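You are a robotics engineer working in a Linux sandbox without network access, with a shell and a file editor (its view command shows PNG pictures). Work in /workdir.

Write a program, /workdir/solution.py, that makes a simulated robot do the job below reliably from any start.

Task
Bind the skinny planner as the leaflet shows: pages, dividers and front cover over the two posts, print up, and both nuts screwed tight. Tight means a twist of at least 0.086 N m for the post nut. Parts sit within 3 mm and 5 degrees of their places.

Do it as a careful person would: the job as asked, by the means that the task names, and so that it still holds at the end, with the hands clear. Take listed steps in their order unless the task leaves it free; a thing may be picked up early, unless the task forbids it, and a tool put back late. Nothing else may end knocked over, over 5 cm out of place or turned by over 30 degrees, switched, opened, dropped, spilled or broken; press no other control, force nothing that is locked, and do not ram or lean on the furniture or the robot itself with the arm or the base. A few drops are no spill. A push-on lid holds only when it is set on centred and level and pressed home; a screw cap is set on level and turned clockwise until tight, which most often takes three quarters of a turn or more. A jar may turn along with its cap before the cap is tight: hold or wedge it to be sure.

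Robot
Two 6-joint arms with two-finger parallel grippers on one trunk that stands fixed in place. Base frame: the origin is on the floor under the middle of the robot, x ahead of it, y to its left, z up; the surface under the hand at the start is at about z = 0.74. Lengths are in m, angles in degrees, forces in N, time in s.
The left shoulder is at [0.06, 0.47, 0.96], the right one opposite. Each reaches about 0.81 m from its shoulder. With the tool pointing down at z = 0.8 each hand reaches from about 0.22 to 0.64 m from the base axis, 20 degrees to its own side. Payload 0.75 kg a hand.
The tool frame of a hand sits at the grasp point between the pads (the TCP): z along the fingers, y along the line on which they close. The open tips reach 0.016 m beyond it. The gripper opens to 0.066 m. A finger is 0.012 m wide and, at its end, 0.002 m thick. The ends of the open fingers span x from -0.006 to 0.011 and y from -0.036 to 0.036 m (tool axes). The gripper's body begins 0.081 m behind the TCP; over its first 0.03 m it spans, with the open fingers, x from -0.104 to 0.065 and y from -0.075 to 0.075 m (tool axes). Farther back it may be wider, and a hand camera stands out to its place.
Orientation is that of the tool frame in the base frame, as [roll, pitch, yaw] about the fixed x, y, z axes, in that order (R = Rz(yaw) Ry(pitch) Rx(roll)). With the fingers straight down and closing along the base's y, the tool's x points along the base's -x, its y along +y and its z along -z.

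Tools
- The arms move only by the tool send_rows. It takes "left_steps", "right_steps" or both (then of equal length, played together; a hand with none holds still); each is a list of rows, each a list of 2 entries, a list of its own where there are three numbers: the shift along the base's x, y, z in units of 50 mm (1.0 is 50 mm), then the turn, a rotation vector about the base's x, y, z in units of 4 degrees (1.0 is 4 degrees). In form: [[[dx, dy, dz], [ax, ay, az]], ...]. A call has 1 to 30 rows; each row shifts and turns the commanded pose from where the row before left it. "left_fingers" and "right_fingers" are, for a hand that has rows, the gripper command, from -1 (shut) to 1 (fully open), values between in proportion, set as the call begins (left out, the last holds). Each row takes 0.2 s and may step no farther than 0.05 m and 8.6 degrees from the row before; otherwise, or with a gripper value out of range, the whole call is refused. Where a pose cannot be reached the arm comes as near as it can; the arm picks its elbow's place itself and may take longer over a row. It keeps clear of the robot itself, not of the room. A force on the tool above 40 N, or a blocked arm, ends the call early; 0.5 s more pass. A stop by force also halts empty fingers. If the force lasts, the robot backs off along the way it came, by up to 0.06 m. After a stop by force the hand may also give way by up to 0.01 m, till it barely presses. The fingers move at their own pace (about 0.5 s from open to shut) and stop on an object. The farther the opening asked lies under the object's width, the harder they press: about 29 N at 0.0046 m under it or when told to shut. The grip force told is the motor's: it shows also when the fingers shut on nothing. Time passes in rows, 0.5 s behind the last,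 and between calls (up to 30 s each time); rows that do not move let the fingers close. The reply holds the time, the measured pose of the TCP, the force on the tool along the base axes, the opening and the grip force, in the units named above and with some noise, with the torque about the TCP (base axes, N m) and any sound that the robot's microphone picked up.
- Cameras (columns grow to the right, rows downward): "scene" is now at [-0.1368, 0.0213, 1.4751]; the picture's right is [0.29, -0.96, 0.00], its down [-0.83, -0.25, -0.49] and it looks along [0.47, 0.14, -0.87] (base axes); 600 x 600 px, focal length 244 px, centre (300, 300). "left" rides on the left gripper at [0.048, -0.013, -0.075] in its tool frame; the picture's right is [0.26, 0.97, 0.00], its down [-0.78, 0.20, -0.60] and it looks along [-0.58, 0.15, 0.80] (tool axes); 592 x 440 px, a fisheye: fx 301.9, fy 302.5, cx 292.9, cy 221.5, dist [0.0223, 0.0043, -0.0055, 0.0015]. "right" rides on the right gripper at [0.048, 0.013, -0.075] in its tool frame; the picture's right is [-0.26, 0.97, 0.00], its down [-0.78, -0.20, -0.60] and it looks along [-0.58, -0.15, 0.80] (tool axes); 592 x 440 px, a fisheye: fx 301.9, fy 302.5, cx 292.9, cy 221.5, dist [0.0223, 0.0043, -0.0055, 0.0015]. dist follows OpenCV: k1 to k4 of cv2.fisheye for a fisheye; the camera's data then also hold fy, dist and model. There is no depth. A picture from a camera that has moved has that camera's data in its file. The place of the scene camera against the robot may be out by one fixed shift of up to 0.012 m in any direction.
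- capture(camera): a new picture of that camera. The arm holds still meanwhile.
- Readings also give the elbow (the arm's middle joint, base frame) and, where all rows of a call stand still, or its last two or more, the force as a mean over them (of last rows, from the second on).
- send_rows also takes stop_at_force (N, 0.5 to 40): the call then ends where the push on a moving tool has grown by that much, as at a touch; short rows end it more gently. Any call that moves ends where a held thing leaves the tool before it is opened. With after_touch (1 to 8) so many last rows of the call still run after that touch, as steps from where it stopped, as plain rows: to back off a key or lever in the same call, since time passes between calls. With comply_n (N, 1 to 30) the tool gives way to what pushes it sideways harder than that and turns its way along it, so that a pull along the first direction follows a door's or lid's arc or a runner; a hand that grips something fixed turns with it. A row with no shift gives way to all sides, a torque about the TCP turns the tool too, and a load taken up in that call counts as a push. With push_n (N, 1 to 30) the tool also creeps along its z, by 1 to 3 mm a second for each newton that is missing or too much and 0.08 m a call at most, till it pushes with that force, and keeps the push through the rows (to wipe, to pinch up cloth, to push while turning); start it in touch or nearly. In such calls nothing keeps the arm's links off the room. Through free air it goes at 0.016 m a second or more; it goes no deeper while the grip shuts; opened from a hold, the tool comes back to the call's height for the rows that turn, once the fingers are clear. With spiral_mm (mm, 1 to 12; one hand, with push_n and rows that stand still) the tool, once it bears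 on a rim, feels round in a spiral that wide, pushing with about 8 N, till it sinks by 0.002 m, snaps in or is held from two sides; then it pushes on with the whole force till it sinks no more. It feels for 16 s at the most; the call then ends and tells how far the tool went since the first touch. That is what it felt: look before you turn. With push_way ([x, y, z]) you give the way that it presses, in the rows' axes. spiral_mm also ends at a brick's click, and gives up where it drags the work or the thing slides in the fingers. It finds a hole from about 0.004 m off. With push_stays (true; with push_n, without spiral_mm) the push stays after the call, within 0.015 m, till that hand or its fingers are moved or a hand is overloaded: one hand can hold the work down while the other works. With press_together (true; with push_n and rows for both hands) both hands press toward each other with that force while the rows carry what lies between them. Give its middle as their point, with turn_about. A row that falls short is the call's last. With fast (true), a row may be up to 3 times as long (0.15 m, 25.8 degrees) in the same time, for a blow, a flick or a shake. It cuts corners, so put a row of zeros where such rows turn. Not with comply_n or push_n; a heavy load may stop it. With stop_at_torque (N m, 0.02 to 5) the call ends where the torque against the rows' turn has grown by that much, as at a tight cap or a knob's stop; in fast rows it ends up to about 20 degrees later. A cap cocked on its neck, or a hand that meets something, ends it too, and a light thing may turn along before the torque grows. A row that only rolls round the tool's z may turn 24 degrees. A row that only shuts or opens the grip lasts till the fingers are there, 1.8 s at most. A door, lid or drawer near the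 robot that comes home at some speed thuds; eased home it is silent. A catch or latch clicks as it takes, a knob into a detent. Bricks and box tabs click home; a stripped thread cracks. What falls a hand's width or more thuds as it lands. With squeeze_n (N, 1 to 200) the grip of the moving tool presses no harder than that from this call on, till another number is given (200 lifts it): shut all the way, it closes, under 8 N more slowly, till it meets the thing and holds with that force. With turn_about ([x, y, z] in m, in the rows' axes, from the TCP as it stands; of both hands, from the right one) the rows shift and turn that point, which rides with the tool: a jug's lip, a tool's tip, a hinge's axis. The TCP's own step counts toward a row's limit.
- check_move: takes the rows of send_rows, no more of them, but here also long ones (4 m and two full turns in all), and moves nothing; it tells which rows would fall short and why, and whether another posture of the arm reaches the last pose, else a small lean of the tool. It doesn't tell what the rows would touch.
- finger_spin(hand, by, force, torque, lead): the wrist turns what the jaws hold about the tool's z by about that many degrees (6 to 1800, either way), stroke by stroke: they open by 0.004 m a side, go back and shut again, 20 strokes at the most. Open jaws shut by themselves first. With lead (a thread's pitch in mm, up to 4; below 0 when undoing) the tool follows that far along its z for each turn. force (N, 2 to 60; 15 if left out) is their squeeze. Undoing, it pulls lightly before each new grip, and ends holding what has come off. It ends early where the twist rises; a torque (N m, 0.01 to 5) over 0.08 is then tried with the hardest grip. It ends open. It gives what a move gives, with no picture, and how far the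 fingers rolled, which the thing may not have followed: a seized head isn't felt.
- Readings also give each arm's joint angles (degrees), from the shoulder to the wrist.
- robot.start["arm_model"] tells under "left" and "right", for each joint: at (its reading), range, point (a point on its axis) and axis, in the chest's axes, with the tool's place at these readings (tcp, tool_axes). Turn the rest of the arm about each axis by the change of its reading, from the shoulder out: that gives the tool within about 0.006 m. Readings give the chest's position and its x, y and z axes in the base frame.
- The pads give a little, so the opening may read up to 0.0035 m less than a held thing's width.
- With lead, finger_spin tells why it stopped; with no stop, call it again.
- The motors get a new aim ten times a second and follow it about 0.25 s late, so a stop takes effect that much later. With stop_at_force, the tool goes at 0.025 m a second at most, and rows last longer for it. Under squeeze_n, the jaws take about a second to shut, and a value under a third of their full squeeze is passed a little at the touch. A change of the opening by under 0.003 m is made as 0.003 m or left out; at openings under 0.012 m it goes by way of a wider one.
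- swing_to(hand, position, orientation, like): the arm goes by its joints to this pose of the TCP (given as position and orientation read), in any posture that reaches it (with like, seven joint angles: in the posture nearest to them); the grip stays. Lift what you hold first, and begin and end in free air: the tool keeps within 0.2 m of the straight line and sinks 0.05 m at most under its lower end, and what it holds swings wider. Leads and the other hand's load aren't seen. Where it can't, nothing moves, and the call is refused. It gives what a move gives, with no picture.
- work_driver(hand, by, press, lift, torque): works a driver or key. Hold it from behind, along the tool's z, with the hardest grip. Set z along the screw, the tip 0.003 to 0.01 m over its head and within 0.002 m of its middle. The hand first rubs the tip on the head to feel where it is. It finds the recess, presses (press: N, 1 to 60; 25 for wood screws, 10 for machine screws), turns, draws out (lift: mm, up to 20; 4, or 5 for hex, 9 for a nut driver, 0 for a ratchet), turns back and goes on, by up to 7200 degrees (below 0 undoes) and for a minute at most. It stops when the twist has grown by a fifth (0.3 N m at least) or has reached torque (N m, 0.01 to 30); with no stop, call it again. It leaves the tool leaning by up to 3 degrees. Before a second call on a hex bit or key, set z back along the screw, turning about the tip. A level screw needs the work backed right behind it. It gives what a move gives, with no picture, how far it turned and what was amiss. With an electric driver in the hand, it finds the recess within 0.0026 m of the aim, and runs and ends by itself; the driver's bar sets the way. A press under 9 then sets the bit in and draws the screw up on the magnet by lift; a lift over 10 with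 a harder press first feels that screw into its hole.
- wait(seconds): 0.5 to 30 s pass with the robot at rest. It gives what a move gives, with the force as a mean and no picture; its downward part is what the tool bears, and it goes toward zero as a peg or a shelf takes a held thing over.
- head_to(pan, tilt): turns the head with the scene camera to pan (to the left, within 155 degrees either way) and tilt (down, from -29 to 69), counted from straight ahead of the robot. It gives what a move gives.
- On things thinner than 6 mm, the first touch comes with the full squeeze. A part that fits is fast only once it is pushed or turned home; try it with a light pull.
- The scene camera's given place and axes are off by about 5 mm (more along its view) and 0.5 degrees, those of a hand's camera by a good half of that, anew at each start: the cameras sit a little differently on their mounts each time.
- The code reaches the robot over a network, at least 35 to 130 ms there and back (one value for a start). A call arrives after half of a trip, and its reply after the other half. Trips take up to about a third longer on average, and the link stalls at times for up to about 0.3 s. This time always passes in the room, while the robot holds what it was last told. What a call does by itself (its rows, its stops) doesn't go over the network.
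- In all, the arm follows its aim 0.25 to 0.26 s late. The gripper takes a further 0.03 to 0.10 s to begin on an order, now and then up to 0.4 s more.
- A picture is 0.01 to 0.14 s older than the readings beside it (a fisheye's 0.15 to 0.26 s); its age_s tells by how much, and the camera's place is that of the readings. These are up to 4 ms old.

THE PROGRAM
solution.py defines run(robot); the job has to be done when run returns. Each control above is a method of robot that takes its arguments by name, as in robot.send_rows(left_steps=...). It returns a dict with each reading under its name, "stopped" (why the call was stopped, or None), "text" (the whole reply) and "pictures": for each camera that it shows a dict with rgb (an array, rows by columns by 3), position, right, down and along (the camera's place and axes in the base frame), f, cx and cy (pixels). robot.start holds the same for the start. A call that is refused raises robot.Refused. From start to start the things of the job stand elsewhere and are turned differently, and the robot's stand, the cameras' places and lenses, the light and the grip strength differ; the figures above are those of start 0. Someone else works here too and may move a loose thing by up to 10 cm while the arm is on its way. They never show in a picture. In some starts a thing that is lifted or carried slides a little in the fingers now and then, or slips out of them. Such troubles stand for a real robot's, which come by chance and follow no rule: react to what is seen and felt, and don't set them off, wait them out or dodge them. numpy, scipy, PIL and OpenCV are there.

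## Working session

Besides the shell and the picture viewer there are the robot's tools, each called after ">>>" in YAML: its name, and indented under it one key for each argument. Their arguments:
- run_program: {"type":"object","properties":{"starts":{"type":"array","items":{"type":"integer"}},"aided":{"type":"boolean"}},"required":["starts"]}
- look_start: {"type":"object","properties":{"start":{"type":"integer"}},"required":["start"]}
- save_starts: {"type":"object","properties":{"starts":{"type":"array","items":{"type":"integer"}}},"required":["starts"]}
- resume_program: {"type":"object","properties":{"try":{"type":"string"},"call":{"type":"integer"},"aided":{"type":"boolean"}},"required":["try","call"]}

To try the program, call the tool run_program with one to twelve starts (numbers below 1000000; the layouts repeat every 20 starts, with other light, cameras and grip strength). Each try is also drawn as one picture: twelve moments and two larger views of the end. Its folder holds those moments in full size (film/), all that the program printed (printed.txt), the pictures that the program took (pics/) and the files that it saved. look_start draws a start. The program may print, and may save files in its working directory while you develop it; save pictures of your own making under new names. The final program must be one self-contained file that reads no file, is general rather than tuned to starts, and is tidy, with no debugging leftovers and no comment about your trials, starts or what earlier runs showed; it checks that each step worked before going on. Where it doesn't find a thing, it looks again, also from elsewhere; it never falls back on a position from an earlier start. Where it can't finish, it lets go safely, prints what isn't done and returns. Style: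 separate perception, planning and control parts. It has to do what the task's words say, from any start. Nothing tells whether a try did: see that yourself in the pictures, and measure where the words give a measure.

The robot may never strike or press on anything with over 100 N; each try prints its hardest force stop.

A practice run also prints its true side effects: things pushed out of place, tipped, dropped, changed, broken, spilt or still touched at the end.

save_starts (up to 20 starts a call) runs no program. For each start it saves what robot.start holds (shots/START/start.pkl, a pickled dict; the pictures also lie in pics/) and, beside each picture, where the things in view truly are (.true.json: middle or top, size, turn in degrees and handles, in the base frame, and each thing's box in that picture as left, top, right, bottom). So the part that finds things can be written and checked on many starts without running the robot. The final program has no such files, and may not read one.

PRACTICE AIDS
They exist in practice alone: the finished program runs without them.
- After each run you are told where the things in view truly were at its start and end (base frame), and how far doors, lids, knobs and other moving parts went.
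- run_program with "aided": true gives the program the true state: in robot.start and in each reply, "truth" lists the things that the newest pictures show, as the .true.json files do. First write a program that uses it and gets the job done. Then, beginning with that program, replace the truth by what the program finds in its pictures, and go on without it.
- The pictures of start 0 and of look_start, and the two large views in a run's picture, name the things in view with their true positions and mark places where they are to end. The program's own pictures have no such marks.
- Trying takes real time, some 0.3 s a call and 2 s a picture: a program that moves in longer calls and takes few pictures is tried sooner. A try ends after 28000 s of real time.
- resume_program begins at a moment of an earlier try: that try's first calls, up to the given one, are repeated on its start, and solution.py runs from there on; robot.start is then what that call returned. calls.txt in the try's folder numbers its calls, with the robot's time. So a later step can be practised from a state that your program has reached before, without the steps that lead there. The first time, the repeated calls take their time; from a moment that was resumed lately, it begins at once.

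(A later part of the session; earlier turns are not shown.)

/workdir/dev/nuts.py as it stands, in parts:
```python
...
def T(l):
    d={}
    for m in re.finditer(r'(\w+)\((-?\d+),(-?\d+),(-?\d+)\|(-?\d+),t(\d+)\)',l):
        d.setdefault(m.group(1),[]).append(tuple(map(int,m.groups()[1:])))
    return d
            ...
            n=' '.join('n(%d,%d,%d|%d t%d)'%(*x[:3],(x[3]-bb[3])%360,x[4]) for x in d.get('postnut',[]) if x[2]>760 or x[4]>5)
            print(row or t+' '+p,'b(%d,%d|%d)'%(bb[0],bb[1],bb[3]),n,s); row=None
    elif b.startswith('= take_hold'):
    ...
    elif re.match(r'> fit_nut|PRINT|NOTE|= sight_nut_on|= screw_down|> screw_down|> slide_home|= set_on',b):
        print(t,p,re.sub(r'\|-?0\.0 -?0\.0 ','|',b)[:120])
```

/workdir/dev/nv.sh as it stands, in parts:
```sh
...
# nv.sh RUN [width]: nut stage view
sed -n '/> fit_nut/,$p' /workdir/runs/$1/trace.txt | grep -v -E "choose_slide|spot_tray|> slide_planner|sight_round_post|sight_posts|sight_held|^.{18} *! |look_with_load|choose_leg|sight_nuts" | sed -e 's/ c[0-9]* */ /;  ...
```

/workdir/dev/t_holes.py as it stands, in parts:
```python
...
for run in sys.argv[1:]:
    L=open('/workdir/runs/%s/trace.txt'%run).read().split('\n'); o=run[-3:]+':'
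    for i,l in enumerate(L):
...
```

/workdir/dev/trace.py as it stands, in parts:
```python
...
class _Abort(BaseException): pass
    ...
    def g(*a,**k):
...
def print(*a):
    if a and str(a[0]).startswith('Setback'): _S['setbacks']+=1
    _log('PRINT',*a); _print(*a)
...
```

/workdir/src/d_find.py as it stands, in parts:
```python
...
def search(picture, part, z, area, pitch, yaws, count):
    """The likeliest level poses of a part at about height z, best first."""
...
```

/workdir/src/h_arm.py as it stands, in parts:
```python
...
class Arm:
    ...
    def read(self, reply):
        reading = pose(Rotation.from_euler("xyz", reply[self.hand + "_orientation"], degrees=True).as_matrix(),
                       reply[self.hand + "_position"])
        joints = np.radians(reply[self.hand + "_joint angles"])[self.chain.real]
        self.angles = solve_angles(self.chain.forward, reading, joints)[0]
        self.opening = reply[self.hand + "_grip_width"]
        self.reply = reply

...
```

>>> run_program:
  starts: [6,8,301,304,311,312,313,315,316,318]
  aided: true

```text
start 6: the program ran to its end; ended at 1336 s after 860 calls; force stops 0; side effects: none; picture: runs/021_start6/film.png
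truly, at the start (base frame, m): back cover middle [0.334, 0.305, 0.757], turned -89.0 degrees; note page block middle [0.352, 0.599, 0.76], turned -82.0 degrees; teal tab divider middle [0.36, -0.104, 0.759], turned -88.0 degrees; week page block middle [0.363, 0.514, 0.76], turned -82.0 degrees; orange tab divider middle [0.355, 0.068, 0.759], turned -88.0 degrees; month page block middle [0.34, 0.684, 0.76], turned -82.0 degrees; striped front cover middle [0.352, -0.018, 0.759], turned -88.0 degrees; post nut middle [0.249, 0.57, 0.751], turned -76.0 degrees; post nut middle [0.264, -0.038, 0.751], turned 110.0 degrees; cover tray middle [0.337, -0.018, 0.749], turned -88.0 degrees; planner leaflet middle [0.643, 0.263, 0.873], turned -83.0 degrees; page tray middle [0.337, 0.597, 0.749], turned -82.0 degrees
truly, at the end (base frame, m): back cover middle [0.298, 0.142, 0.757], turned -125.0 degrees; note page block middle [0.299, 0.142, 0.745], turned -126.0 degrees; teal tab divider middle [0.303, 0.139, 0.749], turned -126.0 degrees; week page block middle [0.297, 0.142, 0.753], turned -125.0 degrees; orange tab divider middle [0.303, 0.138, 0.757], turned -125.0 degrees; striped front cover middle [0.297, 0.141, 0.765], turned -125.0 degrees; post nut middle [0.28, 0.178, 0.772], turned 177.0 degrees; post nut middle [0.263, -0.062, 0.751], turned 107.0 degrees; cover tray middle [0.336, -0.047, 0.749], turned -91.0 degrees; folded teal t-shirt middle [0.53, -0.354, 0.771], turned -89.0 degrees; folded teal t-shirt middle [0.54, -0.35, 0.75], turned -91.0 degrees; planner leaflet middle [0.643, 0.263, 0.873], turned -83.0 degrees; page tray middle [0.337, 0.597, 0.749], turned -82.0 degrees
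Setback: the fingers didn't get down round the front cover.
Setback: the nut isn't between the fingers.
Setback: the planner has left its place by the tray.
Setback: the nut isn't between the fingers.
Setback: the planner has left its place by the tray.
Setback: the planner has left its place by the tray.
Setback: the planner has left its place by the tray.
Setback: the planner has left its place by the tray.
ABORTED by dev cap

start 8: the program ran to its end; ended at 1046 s after 672 calls; force stops 0; side effects: none; picture: runs/021_start8/film.png
truly, at the start (base frame, m): back cover middle [0.35, 0.26, 0.757], turned -73.0 degrees; note page block middle [0.353, 0.491, 0.76], turned -89.0 degrees; teal tab divider middle [0.349, -0.097, 0.759], turned -94.0 degrees; week page block middle [0.354, 0.405, 0.76], turned -89.0 degrees; orange tab divider middle [0.362, 0.074, 0.759], turned -94.0 degrees; month page block middle [0.352, 0.577, 0.76], turned -89.0 degrees; striped front cover middle [0.35, -0.011, 0.759], turned -94.0 degrees; post nut middle [0.252, 0.397, 0.751], turned -167.0 degrees; post nut middle [0.246, -0.003, 0.751], turned 86.0 degrees; cover tray middle [0.335, -0.01, 0.749], turned -94.0 degrees; planner leaflet middle [0.618, 0.238, 0.873], turned -91.0 degrees; page tray middle [0.338, 0.491, 0.749], turned -89.0 degrees; folded teal t-shirt middle [0.53, -0.405, 0.771], turned -89.0 degrees
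truly, at the end (base frame, m): back cover middle [0.457, 0.419, 0.757], turned 24.0 degrees; note page block middle [0.457, 0.418, 0.745], turned 24.0 degrees; teal tab divider middle [0.455, 0.423, 0.749], turned 24.0 degrees; week page block middle [0.457, 0.419, 0.753], turned 24.0 degrees; orange tab divider middle [0.455, 0.424, 0.757], turned 24.0 degrees; month page block middle [0.457, 0.419, 0.761], turned 24.0 degrees; striped front cover middle [0.457, 0.418, 0.765], turned 24.0 degrees; post nut middle [0.455, 0.378, 0.772], turned -167.0 degrees; post nut middle [0.246, -0.003, 0.751], turned 86.0 degrees; page tray middle [0.355, 0.603, 0.749], turned -78.0 degrees; planner leaflet middle [0.618, 0.238, 0.873], turned -91.0 degrees; folded teal t-shirt middle [0.53, -0.405, 0.771], turned -89.0 degrees; folded teal t-shirt middle [0.54, -0.401, 0.75], turned -91.0 degrees; cover tray middle [0.335, -0.01, 0.749], turned -94.0 degrees
Setback: the week pages sits askew between the fingers.
Setback: the nut isn't between the fingers.
Setback: the planner has left its place by the tray.
Setback: the planner has left its place by the tray.
Setback: the planner has left its place by the tray.
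Setback: the planner has left its place by the tray.
Setback: the nut isn't between the fingers.
Setback: the planner has left its place by the tray.
ABORTED by dev cap

start 301: the program ran to its end; ended at 951 s after 592 calls; force stops 0; side effects: none; picture: runs/021_start301/film.png
truly, at the start (base frame, m): back cover middle [0.438, 0.241, 0.757], turned 125.0 degrees; note page block middle [0.387, 0.572, 0.76], turned -97.0 degrees; teal tab divider middle [0.385, -0.123, 0.759], turned -87.0 degrees; week page block middle [0.377, 0.486, 0.76], turned -97.0 degrees; orange tab divider middle [0.376, 0.049, 0.759], turned -87.0 degrees; month page block middle [0.398, 0.657, 0.76], turned -97.0 degrees; striped front cover middle [0.375, -0.037, 0.759], turned -87.0 degrees; post nut middle [0.285, 0.523, 0.751], turned -22.0 degrees; post nut middle [0.287, -0.032, 0.751], turned 138.0 degrees; cover tray middle [0.36, -0.038, 0.749], turned -87.0 degrees; planner leaflet middle [0.686, 0.274, 0.873], turned -82.0 degrees; page tray middle [0.372, 0.573, 0.749], turned -97.0 degrees; folded teal t-shirt middle [0.58, -0.354, 0.771], turned -89.0 degrees
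truly, at the end (base frame, m): back cover middle [0.425, 0.424, 0.757], turned 63.0 degrees; note page block middle [0.425, 0.423, 0.745], turned 63.0 degrees; teal tab divider middle [0.42, 0.426, 0.749], turned 63.0 degrees; week page block middle [0.425, 0.424, 0.753], turned 63.0 degrees; orange tab divider middle [0.42, 0.426, 0.757], turned 63.0 degrees; month page block middle [0.425, 0.424, 0.761], turned 63.0 degrees; striped front cover middle [0.425, 0.424, 0.765], turned 63.0 degrees; post nut middle [0.449, 0.391, 0.772], turned 20.0 degrees; post nut middle [0.287, -0.033, 0.751], turned 138.0 degrees; page tray middle [0.386, 0.609, 0.749], turned -93.0 degrees; planner leaflet middle [0.686, 0.274, 0.873], turned -82.0 degrees; folded teal t-shirt middle [0.58, -0.354, 0.771], turned -89.0 degrees; folded teal t-shirt middle [0.59, -0.35, 0.75], turned -91.0 degrees; cover tray middle [0.36, -0.038, 0.749], turned -87.0 degrees
Setback: the fingers didn't get down round the note pages.
Setback: the month pages doesn't lie flat on the planner.
Setback: the fingers didn't close on the month pages.
Setback: the fingers didn't get down round the front cover.
Setback: the nut isn't between the fingers.
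Setback: the planner has left its place by the tray.
Setback: the planner has left its place by the tray.
Setback: the planner has left its place by the tray.
ABORTED by dev cap

start 304: the program ran to its end; ended at 1602 s after 1004 calls; force stops 0; side effects: none; picture: runs/021_start304/film.png
truly, at the start (base frame, m): back cover middle [0.448, 0.162, 0.757], turned -100.0 degrees; note page block middle [0.397, 0.43, 0.76], turned -88.0 degrees; teal tab divider middle [0.399, -0.21, 0.759], turned -83.0 degrees; week page block middle [0.399, 0.344, 0.76], turned -88.0 degrees; orange tab divider middle [0.379, -0.039, 0.759], turned -83.0 degrees; month page block middle [0.394, 0.516, 0.76], turned -88.0 degrees; striped front cover middle [0.384, -0.125, 0.759], turned -83.0 degrees; post nut middle [0.282, 0.386, 0.751], turned 23.0 degrees; post nut middle [0.279, -0.137, 0.751], turned 97.0 degrees; cover tray middle [0.369, -0.127, 0.749], turned -83.0 degrees; folded teal t-shirt middle [0.58, -0.455, 0.771], turned -89.0 degrees; folded teal t-shirt middle [0.59, -0.451, 0.75], turned -91.0 degrees; planner leaflet middle [0.677, 0.18, 0.873], turned -91.0 degrees; page tray middle [0.382, 0.429, 0.749], turned -88.0 degrees
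truly, at the end (base frame, m): back cover middle [0.337, -0.002, 0.757], turned -122.0 degrees; note page block middle [0.337, -0.002, 0.745], turned -121.0 degrees; teal tab divider middle [0.342, -0.005, 0.749], turned -121.0 degrees; week page block middle [0.336, -0.002, 0.753], turned -121.0 degrees; orange tab divider middle [0.341, -0.005, 0.757], turned -121.0 degrees; month page block middle [0.337, -0.002, 0.761], turned -121.0 degrees; striped front cover middle [0.336, -0.002, 0.765], turned -121.0 degrees; post nut middle [0.316, 0.033, 0.772], turned 39.0 degrees; post nut middle [0.283, -0.19, 0.751], turned 92.0 degrees; cover tray middle [0.372, -0.189, 0.749], turned -86.0 degrees; folded teal t-shirt middle [0.58, -0.455, 0.771], turned -89.0 degrees; planner leaflet middle [0.677, 0.18, 0.873], turned -91.0 degrees; folded teal t-shirt middle [0.59, -0.451, 0.75], turned -91.0 degrees; page tray middle [0.382, 0.429, 0.749], turned -88.0 degrees
Setback: the fingers didn't get down round the front cover.
Setback: the planner has left its place by the tray.
Setback: the planner has left its place by the tray.
Setback: the planner has left its place by the tray.
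Setback: the planner has left its place by the tray.
Setback: the planner has left its place by the tray.
Setback: the nut isn't between the fingers.
Setback: the planner has left its place by the tray.
ABORTED by dev cap

start 311: the program ran to its end; ended at 1100 s after 667 calls; force stops 0; side effects: none; picture: runs/021_start311/film.png
truly, at the start (base frame, m): back cover middle [0.309, 0.19, 0.757], turned 97.0 degrees; note page block middle [0.362, 0.445, 0.76], turned -87.0 degrees; teal tab divider middle [0.34, -0.215, 0.759], turned -95.0 degrees; week page block middle [0.367, 0.359, 0.76], turned -87.0 degrees; orange tab divider middle [0.355, -0.044, 0.759], turned -95.0 degrees; month page block middle [0.358, 0.531, 0.76], turned -87.0 degrees; striped front cover middle [0.342, -0.129, 0.759], turned -95.0 degrees; post nut middle [0.278, 0.339, 0.751], turned -152.0 degrees; post nut middle [0.237, -0.12, 0.751], turned 85.0 degrees; cover tray middle [0.327, -0.128, 0.749], turned -95.0 degrees; planner leaflet middle [0.645, 0.169, 0.873], turned -88.0 degrees; page tray middle [0.347, 0.444, 0.749], turned -87.0 degrees
truly, at the end (base frame, m): back cover middle [0.429, 0.284, 0.757], turned 39.0 degrees; note page block middle [0.429, 0.283, 0.745], turned 39.0 degrees; teal tab divider middle [0.426, 0.287, 0.749], turned 39.0 degrees; week page block middle [0.429, 0.283, 0.753], turned 38.0 degrees; orange tab divider middle [0.426, 0.288, 0.757], turned 39.0 degrees; month page block middle [0.43, 0.284, 0.761], turned 39.0 degrees; striped front cover middle [0.43, 0.284, 0.765], turned 39.0 degrees; post nut middle [0.437, 0.244, 0.772], turned -52.0 degrees; post nut middle [0.237, -0.12, 0.751],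 turned 85.0 degrees; planner leaflet middle [0.645, 0.169, 0.873], turned -88.0 degrees; page tray middle [0.349, 0.477, 0.749], turned -85.0 degrees; folded teal t-shirt middle [0.53, -0.455, 0.771], turned -89.0 degrees; folded teal t-shirt middle [0.54, -0.451, 0.75], turned -91.0 degrees; cover tray middle [0.327, -0.127, 0.749], turned -95.0 degrees
Setback: the teal divider sits askew between the fingers.
Setback: the left arm fell short (stopped in row 21 (left hand): the held thing left the tool; the commanded pose is now the measured one).
Setback: the month pages doesn't lie flat on the planner.
Setback: the month pages doesn't lie flat on the planner.
Setback: the left arm fell short (stopped in row 4 (left hand): the held thing left the tool; the commanded pose is now the measured one).
Setback: the nut isn't between the fingers.
Setback: the planner has left its place by the tray.
Setback: the planner has left its place by the tray.
ABORTED by dev cap

start 312: the program ran to its end; ended at 1233 s after 785 calls; force stops 0; side effects: none; picture: runs/021_start312/film.png
truly, at the start (base frame, m): back cover middle [0.406, 0.178, 0.757], turned -63.0 degrees; note page block middle [0.377, 0.41, 0.76], turned -91.0 degrees; teal tab divider middle [0.415, -0.176, 0.759], turned -93.0 degrees; week page block middle [0.375, 0.324, 0.76], turned -91.0 degrees; orange tab divider middle [0.424, -0.004, 0.759], turned -93.0 degrees; month page block middle [0.379, 0.496, 0.76], turned -91.0 degrees; striped front cover middle [0.414, -0.089, 0.759], turned -93.0 degrees; post nut middle [0.29, 0.4, 0.751], turned 108.0 degrees; post nut middle [0.309, -0.084, 0.751], turned 87.0 degrees; cover tray middle [0.399, -0.089, 0.749],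 turned -93.0 degrees; page tray middle [0.362, 0.41, 0.749], turned -91.0 degrees; planner leaflet middle [0.686, 0.131, 0.873], turned -88.0 degrees
truly, at the end (base frame, m): back cover middle [0.293, -0.042, 0.757], turned -150.0 degrees; note page block middle [0.293, -0.041, 0.745], turned -149.0 degrees; teal tab divider middle [0.296, -0.048, 0.749], turned -149.0 degrees; week page block middle [0.292, -0.042, 0.753], turned -149.0 degrees; orange tab divider middle [0.296, -0.048, 0.757], turned -149.0 degrees; month page block middle [0.293, -0.043, 0.761], turned -149.0 degrees; striped front cover middle [0.293, -0.042, 0.765], turned -149.0 degrees; post nut middle [0.291, -0.002, 0.772], turned 134.0 degrees; post nut middle [0.286, -0.239, 0.751], turned 96.0 degrees; cover tray middle [0.374, -0.236, 0.749], turned -81.0 degrees; folded teal t-shirt middle [0.58, -0.505, 0.771], turned -89.0 degrees; folded teal t-shirt middle [0.59, -0.501, 0.75], turned -91.0 degrees; planner leaflet middle [0.686, 0.131, 0.873], turned -88.0 degrees; page tray middle [0.362, 0.41, 0.749], turned -91.0 degrees
Setback: the planner has left its place by the tray.
Setback: the planner has left its place by the tray.
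Setback: the planner has left its place by the tray.
Setback: the planner has left its place by the tray.
Setback: the planner has left its place by the tray.
Setback: the planner has left its place by the tray.
Setback: the nut isn't between the fingers.
Setback: the planner has left its place by the tray.
ABORTED by dev cap

start 313: the program ran to its end; ended at 1094 s after 711 calls; force stops 0; side effects: none; picture: runs/021_start313/film.png
truly, at the start (base frame, m): back cover middle [0.404, 0.14, 0.757], turned -134.0 degrees; note page block middle [0.417, 0.408, 0.76], turned -89.0 degrees; teal tab divider middle [0.408, -0.192, 0.759], turned -87.0 degrees; week page block middle [0.419, 0.322, 0.76], turned -89.0 degrees; orange tab divider middle [0.398, -0.021, 0.759], turned -87.0 degrees; month page block middle [0.416, 0.494, 0.76], turned -89.0 degrees; striped front cover middle [0.397, -0.107, 0.759], turned -87.0 degrees; post nut middle [0.317, 0.379, 0.751], turned -133.0 degrees; post nut middle [0.293, -0.113, 0.751], turned 93.0 degrees; cover tray middle [0.382, -0.108, 0.749], turned -87.0 degrees
truly, at the end (base frame, m): back cover middle [0.325, -0.042, 0.757], turned -116.0 degrees; note page block middle [0.325, -0.042, 0.745], turned -116.0 degrees; teal tab divider middle [0.331, -0.044, 0.749], turned -116.0 degrees; week page block middle [0.325, -0.042, 0.753], turned -116.0 degrees; orange tab divider middle [0.33, -0.045, 0.757], turned -116.0 degrees; month page block middle [0.325, -0.042, 0.761], turned -116.0 degrees; striped front cover middle [0.325, -0.042, 0.765], turned -116.0 degrees; post nut middle [0.301, -0.009, 0.772], turned -77.0 degrees; post nut middle [0.285, -0.231, 0.751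], turned 96.0 degrees; cover tray middle [0.374, -0.226, 0.749], turned -82.0 degrees; folded teal t-shirt middle [0.58, -0.455, 0.771], turned -89.0 degrees; folded teal t-shirt middle [0.59, -0.451, 0.75], turned -91.0 degrees; planner leaflet middle [0.681, 0.171, 0.873], turned -89.0 degrees; page tray middle [0.402, 0.408, 0.749], turned -89.0 degrees
Setback: the planner has left its place by the tray.
Setback: the planner has left its place by the tray.
Setback: the nut isn't between the fingers.
Setback: the planner has left its place by the tray.
Setback: the planner has left its place by the tray.
Setback: the planner has left its place by the tray.
Setback: the planner has left its place by the tray.
Setback: the planner has left its place by the tray.
ABORTED by dev cap

start 315: the program ran to its end; ended at 586 s after 399 calls; force stops 0; side effects: none; picture: runs/021_start315/film.png
truly, at the start (base frame, m): back cover middle [0.367, 0.223, 0.757], turned -94.0 degrees; note page block middle [0.354, 0.507, 0.76], turned -89.0 degrees; teal tab divider middle [0.364, -0.134, 0.759], turned -91.0 degrees; week page block middle [0.356, 0.421, 0.76], turned -89.0 degrees; orange tab divider middle [0.366, 0.038, 0.759], turned -91.0 degrees; month page block middle [0.352, 0.593, 0.76], turned -89.0 degrees; striped front cover middle [0.36, -0.048, 0.759], turned -91.0 degrees; post nut middle [0.247, 0.426, 0.751], turned 0.0 degrees; post nut middle [0.241, -0.066, 0.751], turned 13.0 degrees; cover tray middle [0.345, -0.048, 0.749], turned -91.0 degrees; planner leaflet middle [0.626, 0.237, 0.873], turned -96.0 degrees; page tray middle [0.339, 0.507, 0.749], turned -89.0 degrees; folded teal t-shirt middle [0.53, -0.405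, 0.771], turned -89.0 degrees; folded teal t-shirt middle [0.54, -0.401, 0.75], turned -91.0 degrees
truly, at the end (base frame, m): back cover middle [0.367, 0.225, 0.757], turned -95.0 degrees; note page block middle [0.355, 0.505, 0.76], turned -88.0 degrees; teal tab divider middle [0.363, 0.505, 0.764], turned -88.0 degrees; week page block middle [0.356, 0.421, 0.76], turned -89.0 degrees; orange tab divider middle [0.366, 0.037, 0.759], turned -93.0 degrees; month page block middle [0.352, 0.593, 0.76], turned -89.0 degrees; striped front cover middle [0.36, -0.048, 0.759], turned -91.0 degrees; post nut middle [0.247, 0.426, 0.751], turned 0.0 degrees; post nut middle [0.241, -0.066, 0.751], turned 13.0 degrees; page tray middle [0.339, 0.507, 0.749], turned -89.0 degrees; folded teal t-shirt middle [0.53, -0.405, 0.771], turned -89.0 degrees; folded teal t-shirt middle [0.54, -0.401, 0.75], turned -91.0 degrees; cover tray middle [0.345, -0.048, 0.749], turned -91.0 degrees
Setback: the left arm fell short (stopped in row 7 (left hand): the held thing left the tool; the commanded pose is now the measured one).
Setback: the teal divider doesn't lie flat on the planner.
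Setback: the teal divider didn't go onto the posts.
Setback: the note pages can't be found.
Setback: the teal divider didn't go onto the posts.
Setback: the note pages can't be found.
Setback: the teal divider didn't go onto the posts.
Setback: the note pages can't be found.
ABORTED by dev cap

start 316: the program ran to its end; ended at 1278 s after 712 calls; force stops 0; side effects: none; picture: runs/021_start316/film.png
truly, at the start (base frame, m): back cover middle [0.418, 0.219, 0.757], turned 32.0 degrees; note page block middle [0.413, 0.445, 0.76], turned -96.0 degrees; teal tab divider middle [0.385, -0.132, 0.759], turned -94.0 degrees; week page block middle [0.404, 0.359, 0.76], turned -96.0 degrees; orange tab divider middle [0.396, 0.039, 0.759], turned -94.0 degrees; month page block middle [0.421, 0.53, 0.76], turned -96.0 degrees; striped front cover middle [0.385, -0.046, 0.759], turned -94.0 degrees; post nut middle [0.3, 0.386, 0.751], turned 20.0 degrees; post nut middle [0.28, -0.039, 0.751], turned 86.0 degrees; cover tray middle [0.37, -0.045, 0.749], turned -94.0 degrees; page tray middle [0.398, 0.446, 0.749], turned -96.0 degrees; planner leaflet middle [0.678, 0.178, 0.873], turned -92.0 degrees
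truly, at the end (base frame, m): back cover middle [0.386, 0.301, 0.757], turned 67.0 degrees; note page block middle [0.386, 0.301, 0.745], turned 67.0 degrees; teal tab divider middle [0.381, 0.303, 0.749], turned 68.0 degrees; week page block middle [0.386, 0.301, 0.753], turned 68.0 degrees; orange tab divider middle [0.381, 0.303, 0.757], turned 68.0 degrees; month page block middle [0.386, 0.301, 0.761], turned 68.0 degrees; striped front cover middle [0.386, 0.301, 0.765], turned 67.0 degrees; post nut middle [0.308, 0.419, 0.751], turned 22.0 degrees; post nut middle [0.412, 0.27, 0.772], turned -142.0 degrees; page tray middle [0.405, 0.486, 0.749], turned -95.0 degrees; planner leaflet middle [0.678, 0.178, 0.873], turned -92.0 degrees; cover tray middle [0.37, -0.045, 0.749], turned -94.0 degrees; folded teal t-shirt middle [0.58, -0.454, 0.771], turned -89.0 degrees; folded teal t-shirt middle [0.59, -0.45, 0.75], turned -91.0 degrees
Setback: the fingers didn't get down round the teal divider.
Setback: the planner has left its place by the tray.
Setback: the planner has left its place by the tray.
Setback: the nut isn't between the fingers.
Setback: the nut isn't between the fingers.
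Setback: the planner has left its place by the tray.
Setback: the nut isn't between the fingers.
Setback: the nut isn't between the fingers.
ABORTED by dev cap

start 318: the program ran to its end; ended at 641 s after 554 calls; force stops 1, the hardest at 54 N; side effects: pl left is still touched; pl nut0 is still touched; picture: runs/021_start318/film.png
truly, at the start (base frame, m): back cover middle [0.358, 0.273, 0.757], turned 101.0 degrees; note page block middle [0.344, 0.522, 0.76], turned -95.0 degrees; teal tab divider middle [0.358, -0.051, 0.759], turned -83.0 degrees; week page block middle [0.336, 0.437, 0.76], turned -95.0 degrees; orange tab divider middle [0.339, 0.119, 0.759], turned -83.0 degrees; month page block middle [0.351, 0.608, 0.76], turned -95.0 degrees; striped front cover middle [0.343, 0.033, 0.759], turned -83.0 degrees; post nut middle [0.251, 0.413, 0.751], turned 177.0 degrees; post nut middle [0.248, 0.033, 0.751], turned -97.0 degrees; cover tray middle [0.328, 0.032, 0.749], turned -83.0 degrees; planner leaflet middle [0.636, 0.291, 0.873], turned -93.0 degrees; page tray middle [0.329, 0.524, 0.749], turned -95.0 degrees
truly, at the end (base frame, m): note page block middle [0.362, 0.348, 0.745], turned 73.0 degrees; teal tab divider middle [0.358, 0.349, 0.749], turned 73.0 degrees; week page block middle [0.362, 0.348, 0.753], turned 73.0 degrees; orange tab divider middle [0.357, 0.35, 0.757], turned 73.0 degrees; month page block middle [0.362, 0.348, 0.761], turned 73.0 degrees; striped front cover middle [0.363, 0.348, 0.765], turned 73.0 degrees; post nut middle [0.226, 0.464, 0.751], turned 148.0 degrees; post nut middle [0.248, 0.032, 0.751], turned -97.0 degrees; page tray middle [0.331, 0.551, 0.749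], turned -110.0 degrees; folded teal t-shirt middle [0.53, -0.355, 0.771], turned -89.0 degrees; folded teal t-shirt middle [0.54, -0.351, 0.75], turned -91.0 degrees; planner leaflet middle [0.636, 0.291, 0.873], turned -93.0 degrees; cover tray middle [0.328, 0.032, 0.749], turned -83.0 degrees
Setback: the fingers didn't close on the nut.
Setback: the left arm fell short (stopped in row 5 (left hand): the force on the tool passed its limit at 54 N (the readings are from after the stop); the commanded pose is now the measured one).
Setback: the fingers didn't close on the nut.
Setback: the fingers didn't close on the nut.
Setback: the fingers didn't close on the nut.
Setback: the fingers didn't close on the nut.
Setback: the fingers didn't close on the nut.
Setback: the fingers didn't close on the nut.
ABORTED by dev cap
```

```bash
cd /workdir; cat /tmp/t_plan.txt | cut -c1-200 | grep -c NONE; cat > dev/nv2.py <<'E'
"""nv2.py RUN : stroke table"""
import sys,re
L=open('/workdir/runs/%s/trace.txt'%sys.argv[1]).read().split('\n')
on=False; row=None; bb=None; last=None; face=''
def T(l):
    d={}
    for m in re.finditer(r'(\w+)\((-?\d+),(-?\d+),(-?\d+)\|(-?\d+),t(\d+)\)',l): d.setdefault(m.group(1),[]).append(tuple(map(int,m.groups()[1:])))
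    return d
tr={}; skip=len(sys.argv)>2
for l in L:
    if len(l)<20: continue
    t,c,p=l.split()[:3]; b=' '.join(l.split()[3:])
    if '> fit_nut' in l: on=True
    if b.startswith('TRUE'):
        d=T(b); s=''
        if 'backcove' in d: bb=d['backcove'][0]
        for k in d:
            if 'tray' in k:
                tr.setdefault(k,d[k][0]); s+=' TRAY%+d'%(d[k][0][1]-tr[k][1])
        if not on: continue
        ns=[x for x in d.get('postnut',[]) if 765<x[2]<780]
        if row:
            rel=[(x[3]-bb[3])%360 for x in ns]
            dn='' 
            if last is not None and len(last)==len(rel): dn=' '.join('%+d'%((a-b_+20)%360-20) for a,b_ in zip(last,rel))
            if not(skip and '/270' in row and not s): print(row,'| nut',dn,'b(%d,%d|%d)'%(bb[0],bb[1],bb[3]),s)
            row=None
        if ns: last=[(x[3]-bb[3])%360 for x in ns]
    elif not on: continue
    elif b.startswith('= face_nut'): face=re.search(r'\[(.*?)\]',b).group(1); face=' '.join(face.split()[:2])
    elif b.startswith('= turn_nut'):
        m=re.search(r'turn_nut (\S+) t(\S+) p(\d+) (\w+) left (\S+) z(\S+) w(\S+) F\[\S+ \S+ (\S+)\] T\S+ -> z(\S+) w(\S+) F\[\S+ \S+ (\S+)\] T(\S+)',b)
        if m: g=m.groups(); row='%s [%s] %s t%s p%s %s L%s z%s>%s w%s>%s F%s>%s T%s'%(p,face,g[0],g[1][1:4],g[2],g[3].replace('free','-'),g[4],g[5][1:],g[8][1:],g[6],g[9],g[7],g[10],g[11])
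        else: print(b[:100])
    elif re.match(r'> fit_nut|PRINT|NOTE|MODE|> slide_home|> wedge|= wiggle',b):
        if not b.startswith('> fit_nut') or not skip: print(p,re.sub(r'\|-?0\.0 -?0\.0 ','|',b).replace('PRINT Setback: ','!')[:110])
E
python dev/nv2.py 021_start6 1 | head -50; echo; python dev/nv2.py 021_start8 1 | head -40
```

```text
0
p82 > wedge_planner 0
p88 = wiggle left -> None z790.0
p90 !the nut isn't between the fingers.
p93 !the planner has left its place by the tray.
p93 > wedge_planner 0
p113 MODE A
p113 [0.4 -0.6] 210/210 t.06 p0 - L59 z89.7>89.5 w13.7>13.7 F-0.7>0.2 T0.09 | nut +212 b(318,155|-15) 
p117 [4.5 -1.1] 62/70 t.06 p0 STOP L-2 z86.5>86.5 w13.9>13.9 F-0.5>-0.6 T-0.03 | nut +61 b(315,158|-16) 
p121 [4.6 0.3] 30/30 t.06 p0 - L-32 z85.6>85.5 w13.9>13.9 F-0.5>-0.1 T0.08 | nut +5 b(312,157|-17) 
p123 [5.1 2.3] 30/30 t.09 p0 - L-63 z85.9>86.1 w13.9>13.9 F0.4>1.0 T0.14 | nut +0 b(313,158|-19) 
p125 [3.8 1.7] 30/30 t.12 p0 - L-93 z85.9>86.1 w13.9>13.9 F0.1>-1.0 T0.11 | nut +1 b(313,159|-20) 
p129 MODE D
p129 [4.2 -0.5] 30/30 t.30 p0 - L-124 z86.5>86.8 w13.9>14.1 F0.9>0.3 T0.10 | nut +1 b(313,160|-23) 
p135 [3.7 1.8] 29/30 t.09 p0 - L-153 z85.7>85.7 w13.9>14.1 F1.5>0.6 T0.24 | nut +1 b(311,159|-22) 
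p139 [4.3 2.] 30/30 t.12 p0 - L-184 z85.5>85.5 w13.9>13.9 F-0.3>1.5 T0.12 | nut +18 b(297,166|-19) 
p140 !the nut isn't between the fingers.
p144 MODE A
p148 [4.5 -0.5] 71/70 t.06 p0 - L-256 z86.9>86.7 w13.9>13.7 F0.0>-0.3 T0.19 | nut +0 b(293,165|-30) 
p150 [2.4 0.9] 29/30 t.06 p0 - L-286 z87.2>87.4 w13.9>14.1 F-0.6>-0.1 T0.14 | nut +1 b(293,166|-31) 
p153 [5.3 -0.3] 30/30 t.09 p0 - L-316 z87.6>87.4 w13.9>14.1 F-0.2>-0.1 T0.13 | nut +0 b(292,167|-33) 
p156 [3.9 0.4] 30/30 t.12 p0 - L-347 z86.5>86.9 w14.1>14.1 F-0.1>-0.3 T0.13 | nut +1 b(291,169|-36) 
p158 !the planner has left its place by the tray.
p158 > wedge_planner 0
p162 MODE A
p164 [3.3 -1.4] 65/70 t.06 p0 STOP L-412 z86.8>86.5 w14.1>12.7 F0.4>0.7 T-0.10 | nut +1 b(322,147|-19)  TRAY-13
p166 !the planner has left its place by the tray.
p166 > wedge_planner 0
p173 MODE A
p176 [5.1 -0.3] 71/70 t.06 p0 - L-484 z86.9>86.8 w14.1>13.9 F-0.1>0.1 T0.16 | nut +0 b(318,138|-18)  TRAY-19
p180 [4.4 0.1] 30/30 t.06 p0 - L-515 z85.4>85.8 w13.9>13.9 F0.9>-0.4 T0.09 | nut +1 b(316,137|-21) 
p182 !the planner has left its place by the tray.
p182 > wedge_planner 0
p188 MODE A
p189 [3.3 0.9] 30/70 t.06 p0 STOP L-546 z86.6>86.4 w13.9>13.9 F-0.1>0.1 T-0.07 | nut -1 b(318,133|-14) 
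p192 [5.1 0.7] 30/30 t.06 p0 - L-576 z85.8>85.6 w13.9>13.9 F-0.3>-0.2 T0.14 | nut +1 b(315,133|-16)  TRAY-22
p193 [2.5 2.7] 29/30 t.09 p0 - L-606 z86.0>86.2 w13.9>13.7 F0.3>0.8 T0.17 | nut +0 b(316,135|-18) 
p196 [4.5 0.2] 30/30 t.12 p0 - L-637 z85.5>86.1 w13.9>13.9 F0.0>0.3 T0.11 | nut +1 b(313,135|-21) 
p201 MODE D
p201 [5. -0.9] 30/30 t.30 p0 - L-668 z87.5>87.9 w13.9>13.9 F-0.2>-0.4 T0.08 | nut +0 b(311,137|-24) 
p209 [3.8 1.7] 30/30 t.09 p0 - L-698 z85.3>85.4 w13.9>13.9 F-0.2>-0.1 T0.10 | nut +1 b(311,137|-25) 
p212 [4. 0.] 30/30 t.12 p0 - L-728 z85.3>85.4 w13.9>13.9 F0.4>0.4 T0.13 | nut +0 b(310,139|-27) 
p216 MODE B
p216 [4.8 1.7] 30/30 t.30 p0 - L-759 z85.5>85.4 w13.9>14.1 F0.6>-0.5 T0.12 | nut +0 b(309,141|-29) 
p217 [2.4 2.] 7/30 t.09 p6 STOP L-766 z84.5>84.8 w14.1>14.1 F14.9>2.6 T-0.21 | nut +7 b(311,141|-28)  TRAY-25
p220 [4.7 0.1] 30/30 t.12 p6 - L-796 z84.7>84.6 w14.1>13.9 F17.8>16.4 T0.11 | nut +30 b(310,141|-25) 
p223 [4.7 -1.] 30/30 t.30 p6 - L-826 z84.6>84.4 w14.1>14.1 F13.5>13.0 T0.18 | nut +28 b(307,140|-26) 
p226 [4.5 -0.] 30/30 t.30 p6 - L-857 z84.7>84.7 w14.1>13.9 F13.4>13.3 T0.09 | nut +22 b(306,141|-26) 
p229 MODE C
p229 [4.3 -0.1] 30/30 t.30 p6 - L-887 z84.4>84.5 w13.9>13.9 F15.3>12.1 T0.24 | nut +23 b(307,142|-24) 
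p232 [4.9 -0.9] 30/30 t.09 p0 - L-918 z87.0>87.1 w13.9>13.9 F0.2>1.0 T0.07 | nut +1 b(302,140|-31)  TRAY-28

p99 > wedge_planner 0
p112 = wiggle left -> None z789.6
p114 !the nut isn't between the fingers.
p118 !the planner has left its place by the tray.
p118 > wedge_planner 0
p149 MODE A
p149 [3.1 0.3] 211/211 t.06 p0 - L60 z87.4>87.5 w13.6>13.6 F-0.1>-0.3 T0.19 | nut +216 b(398,330|177) 
p155 [2.1 -1.] 69/70 t.06 p0 - L-8 z85.6>86.3 w13.6>13.6 F0.4>0.3 T0.21 | nut +47 b(403,338|158)  TRAY+24
p156 !the planner has left its place by the tray.
p156 > wedge_planner 0
p162 MODE A
p170 [4. -0.2] 9/70 t.06 p0 STOP L-18 z86.3>86.5 w13.6>13.6 F0.4>0.0 T-0.09 | nut +2 b(409,353|168)  TRAY+34
p173 [3.4 -0.1] 30/30 t.06 p0 - L-48 z85.7>86.3 w13.6>13.6 F1.2>-0.3 T0.20 | nut +2 b(419,360|145)  TRAY+55
p175 !the planner has left its place by the tray.
p175 > wedge_planner 0
p182 MODE A
p186 [3.4 0.2] 14/70 t.06 p0 STOP L-63 z85.4>85.2 w13.6>13.6 F-0.7>0.1 T-0.09 | nut +1 b(424,389|165)  TRAY+70
p188 !the planner has left its place by the tray.
p188 > wedge_planner 0
p193 MODE A
p198 [3.2 -1.4] 71/70 t.06 p0 - L-135 z85.4>86.0 w13.6>13.6 F0.3>0.2 T0.17 | nut +2 b(457,419|114)  TRAY+112
p200 !the nut isn't between the fingers.
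p204 !the planner has left its place by the tray.
p204 > wedge_planner 0
p204 PRINT ABORTED by dev cap
```

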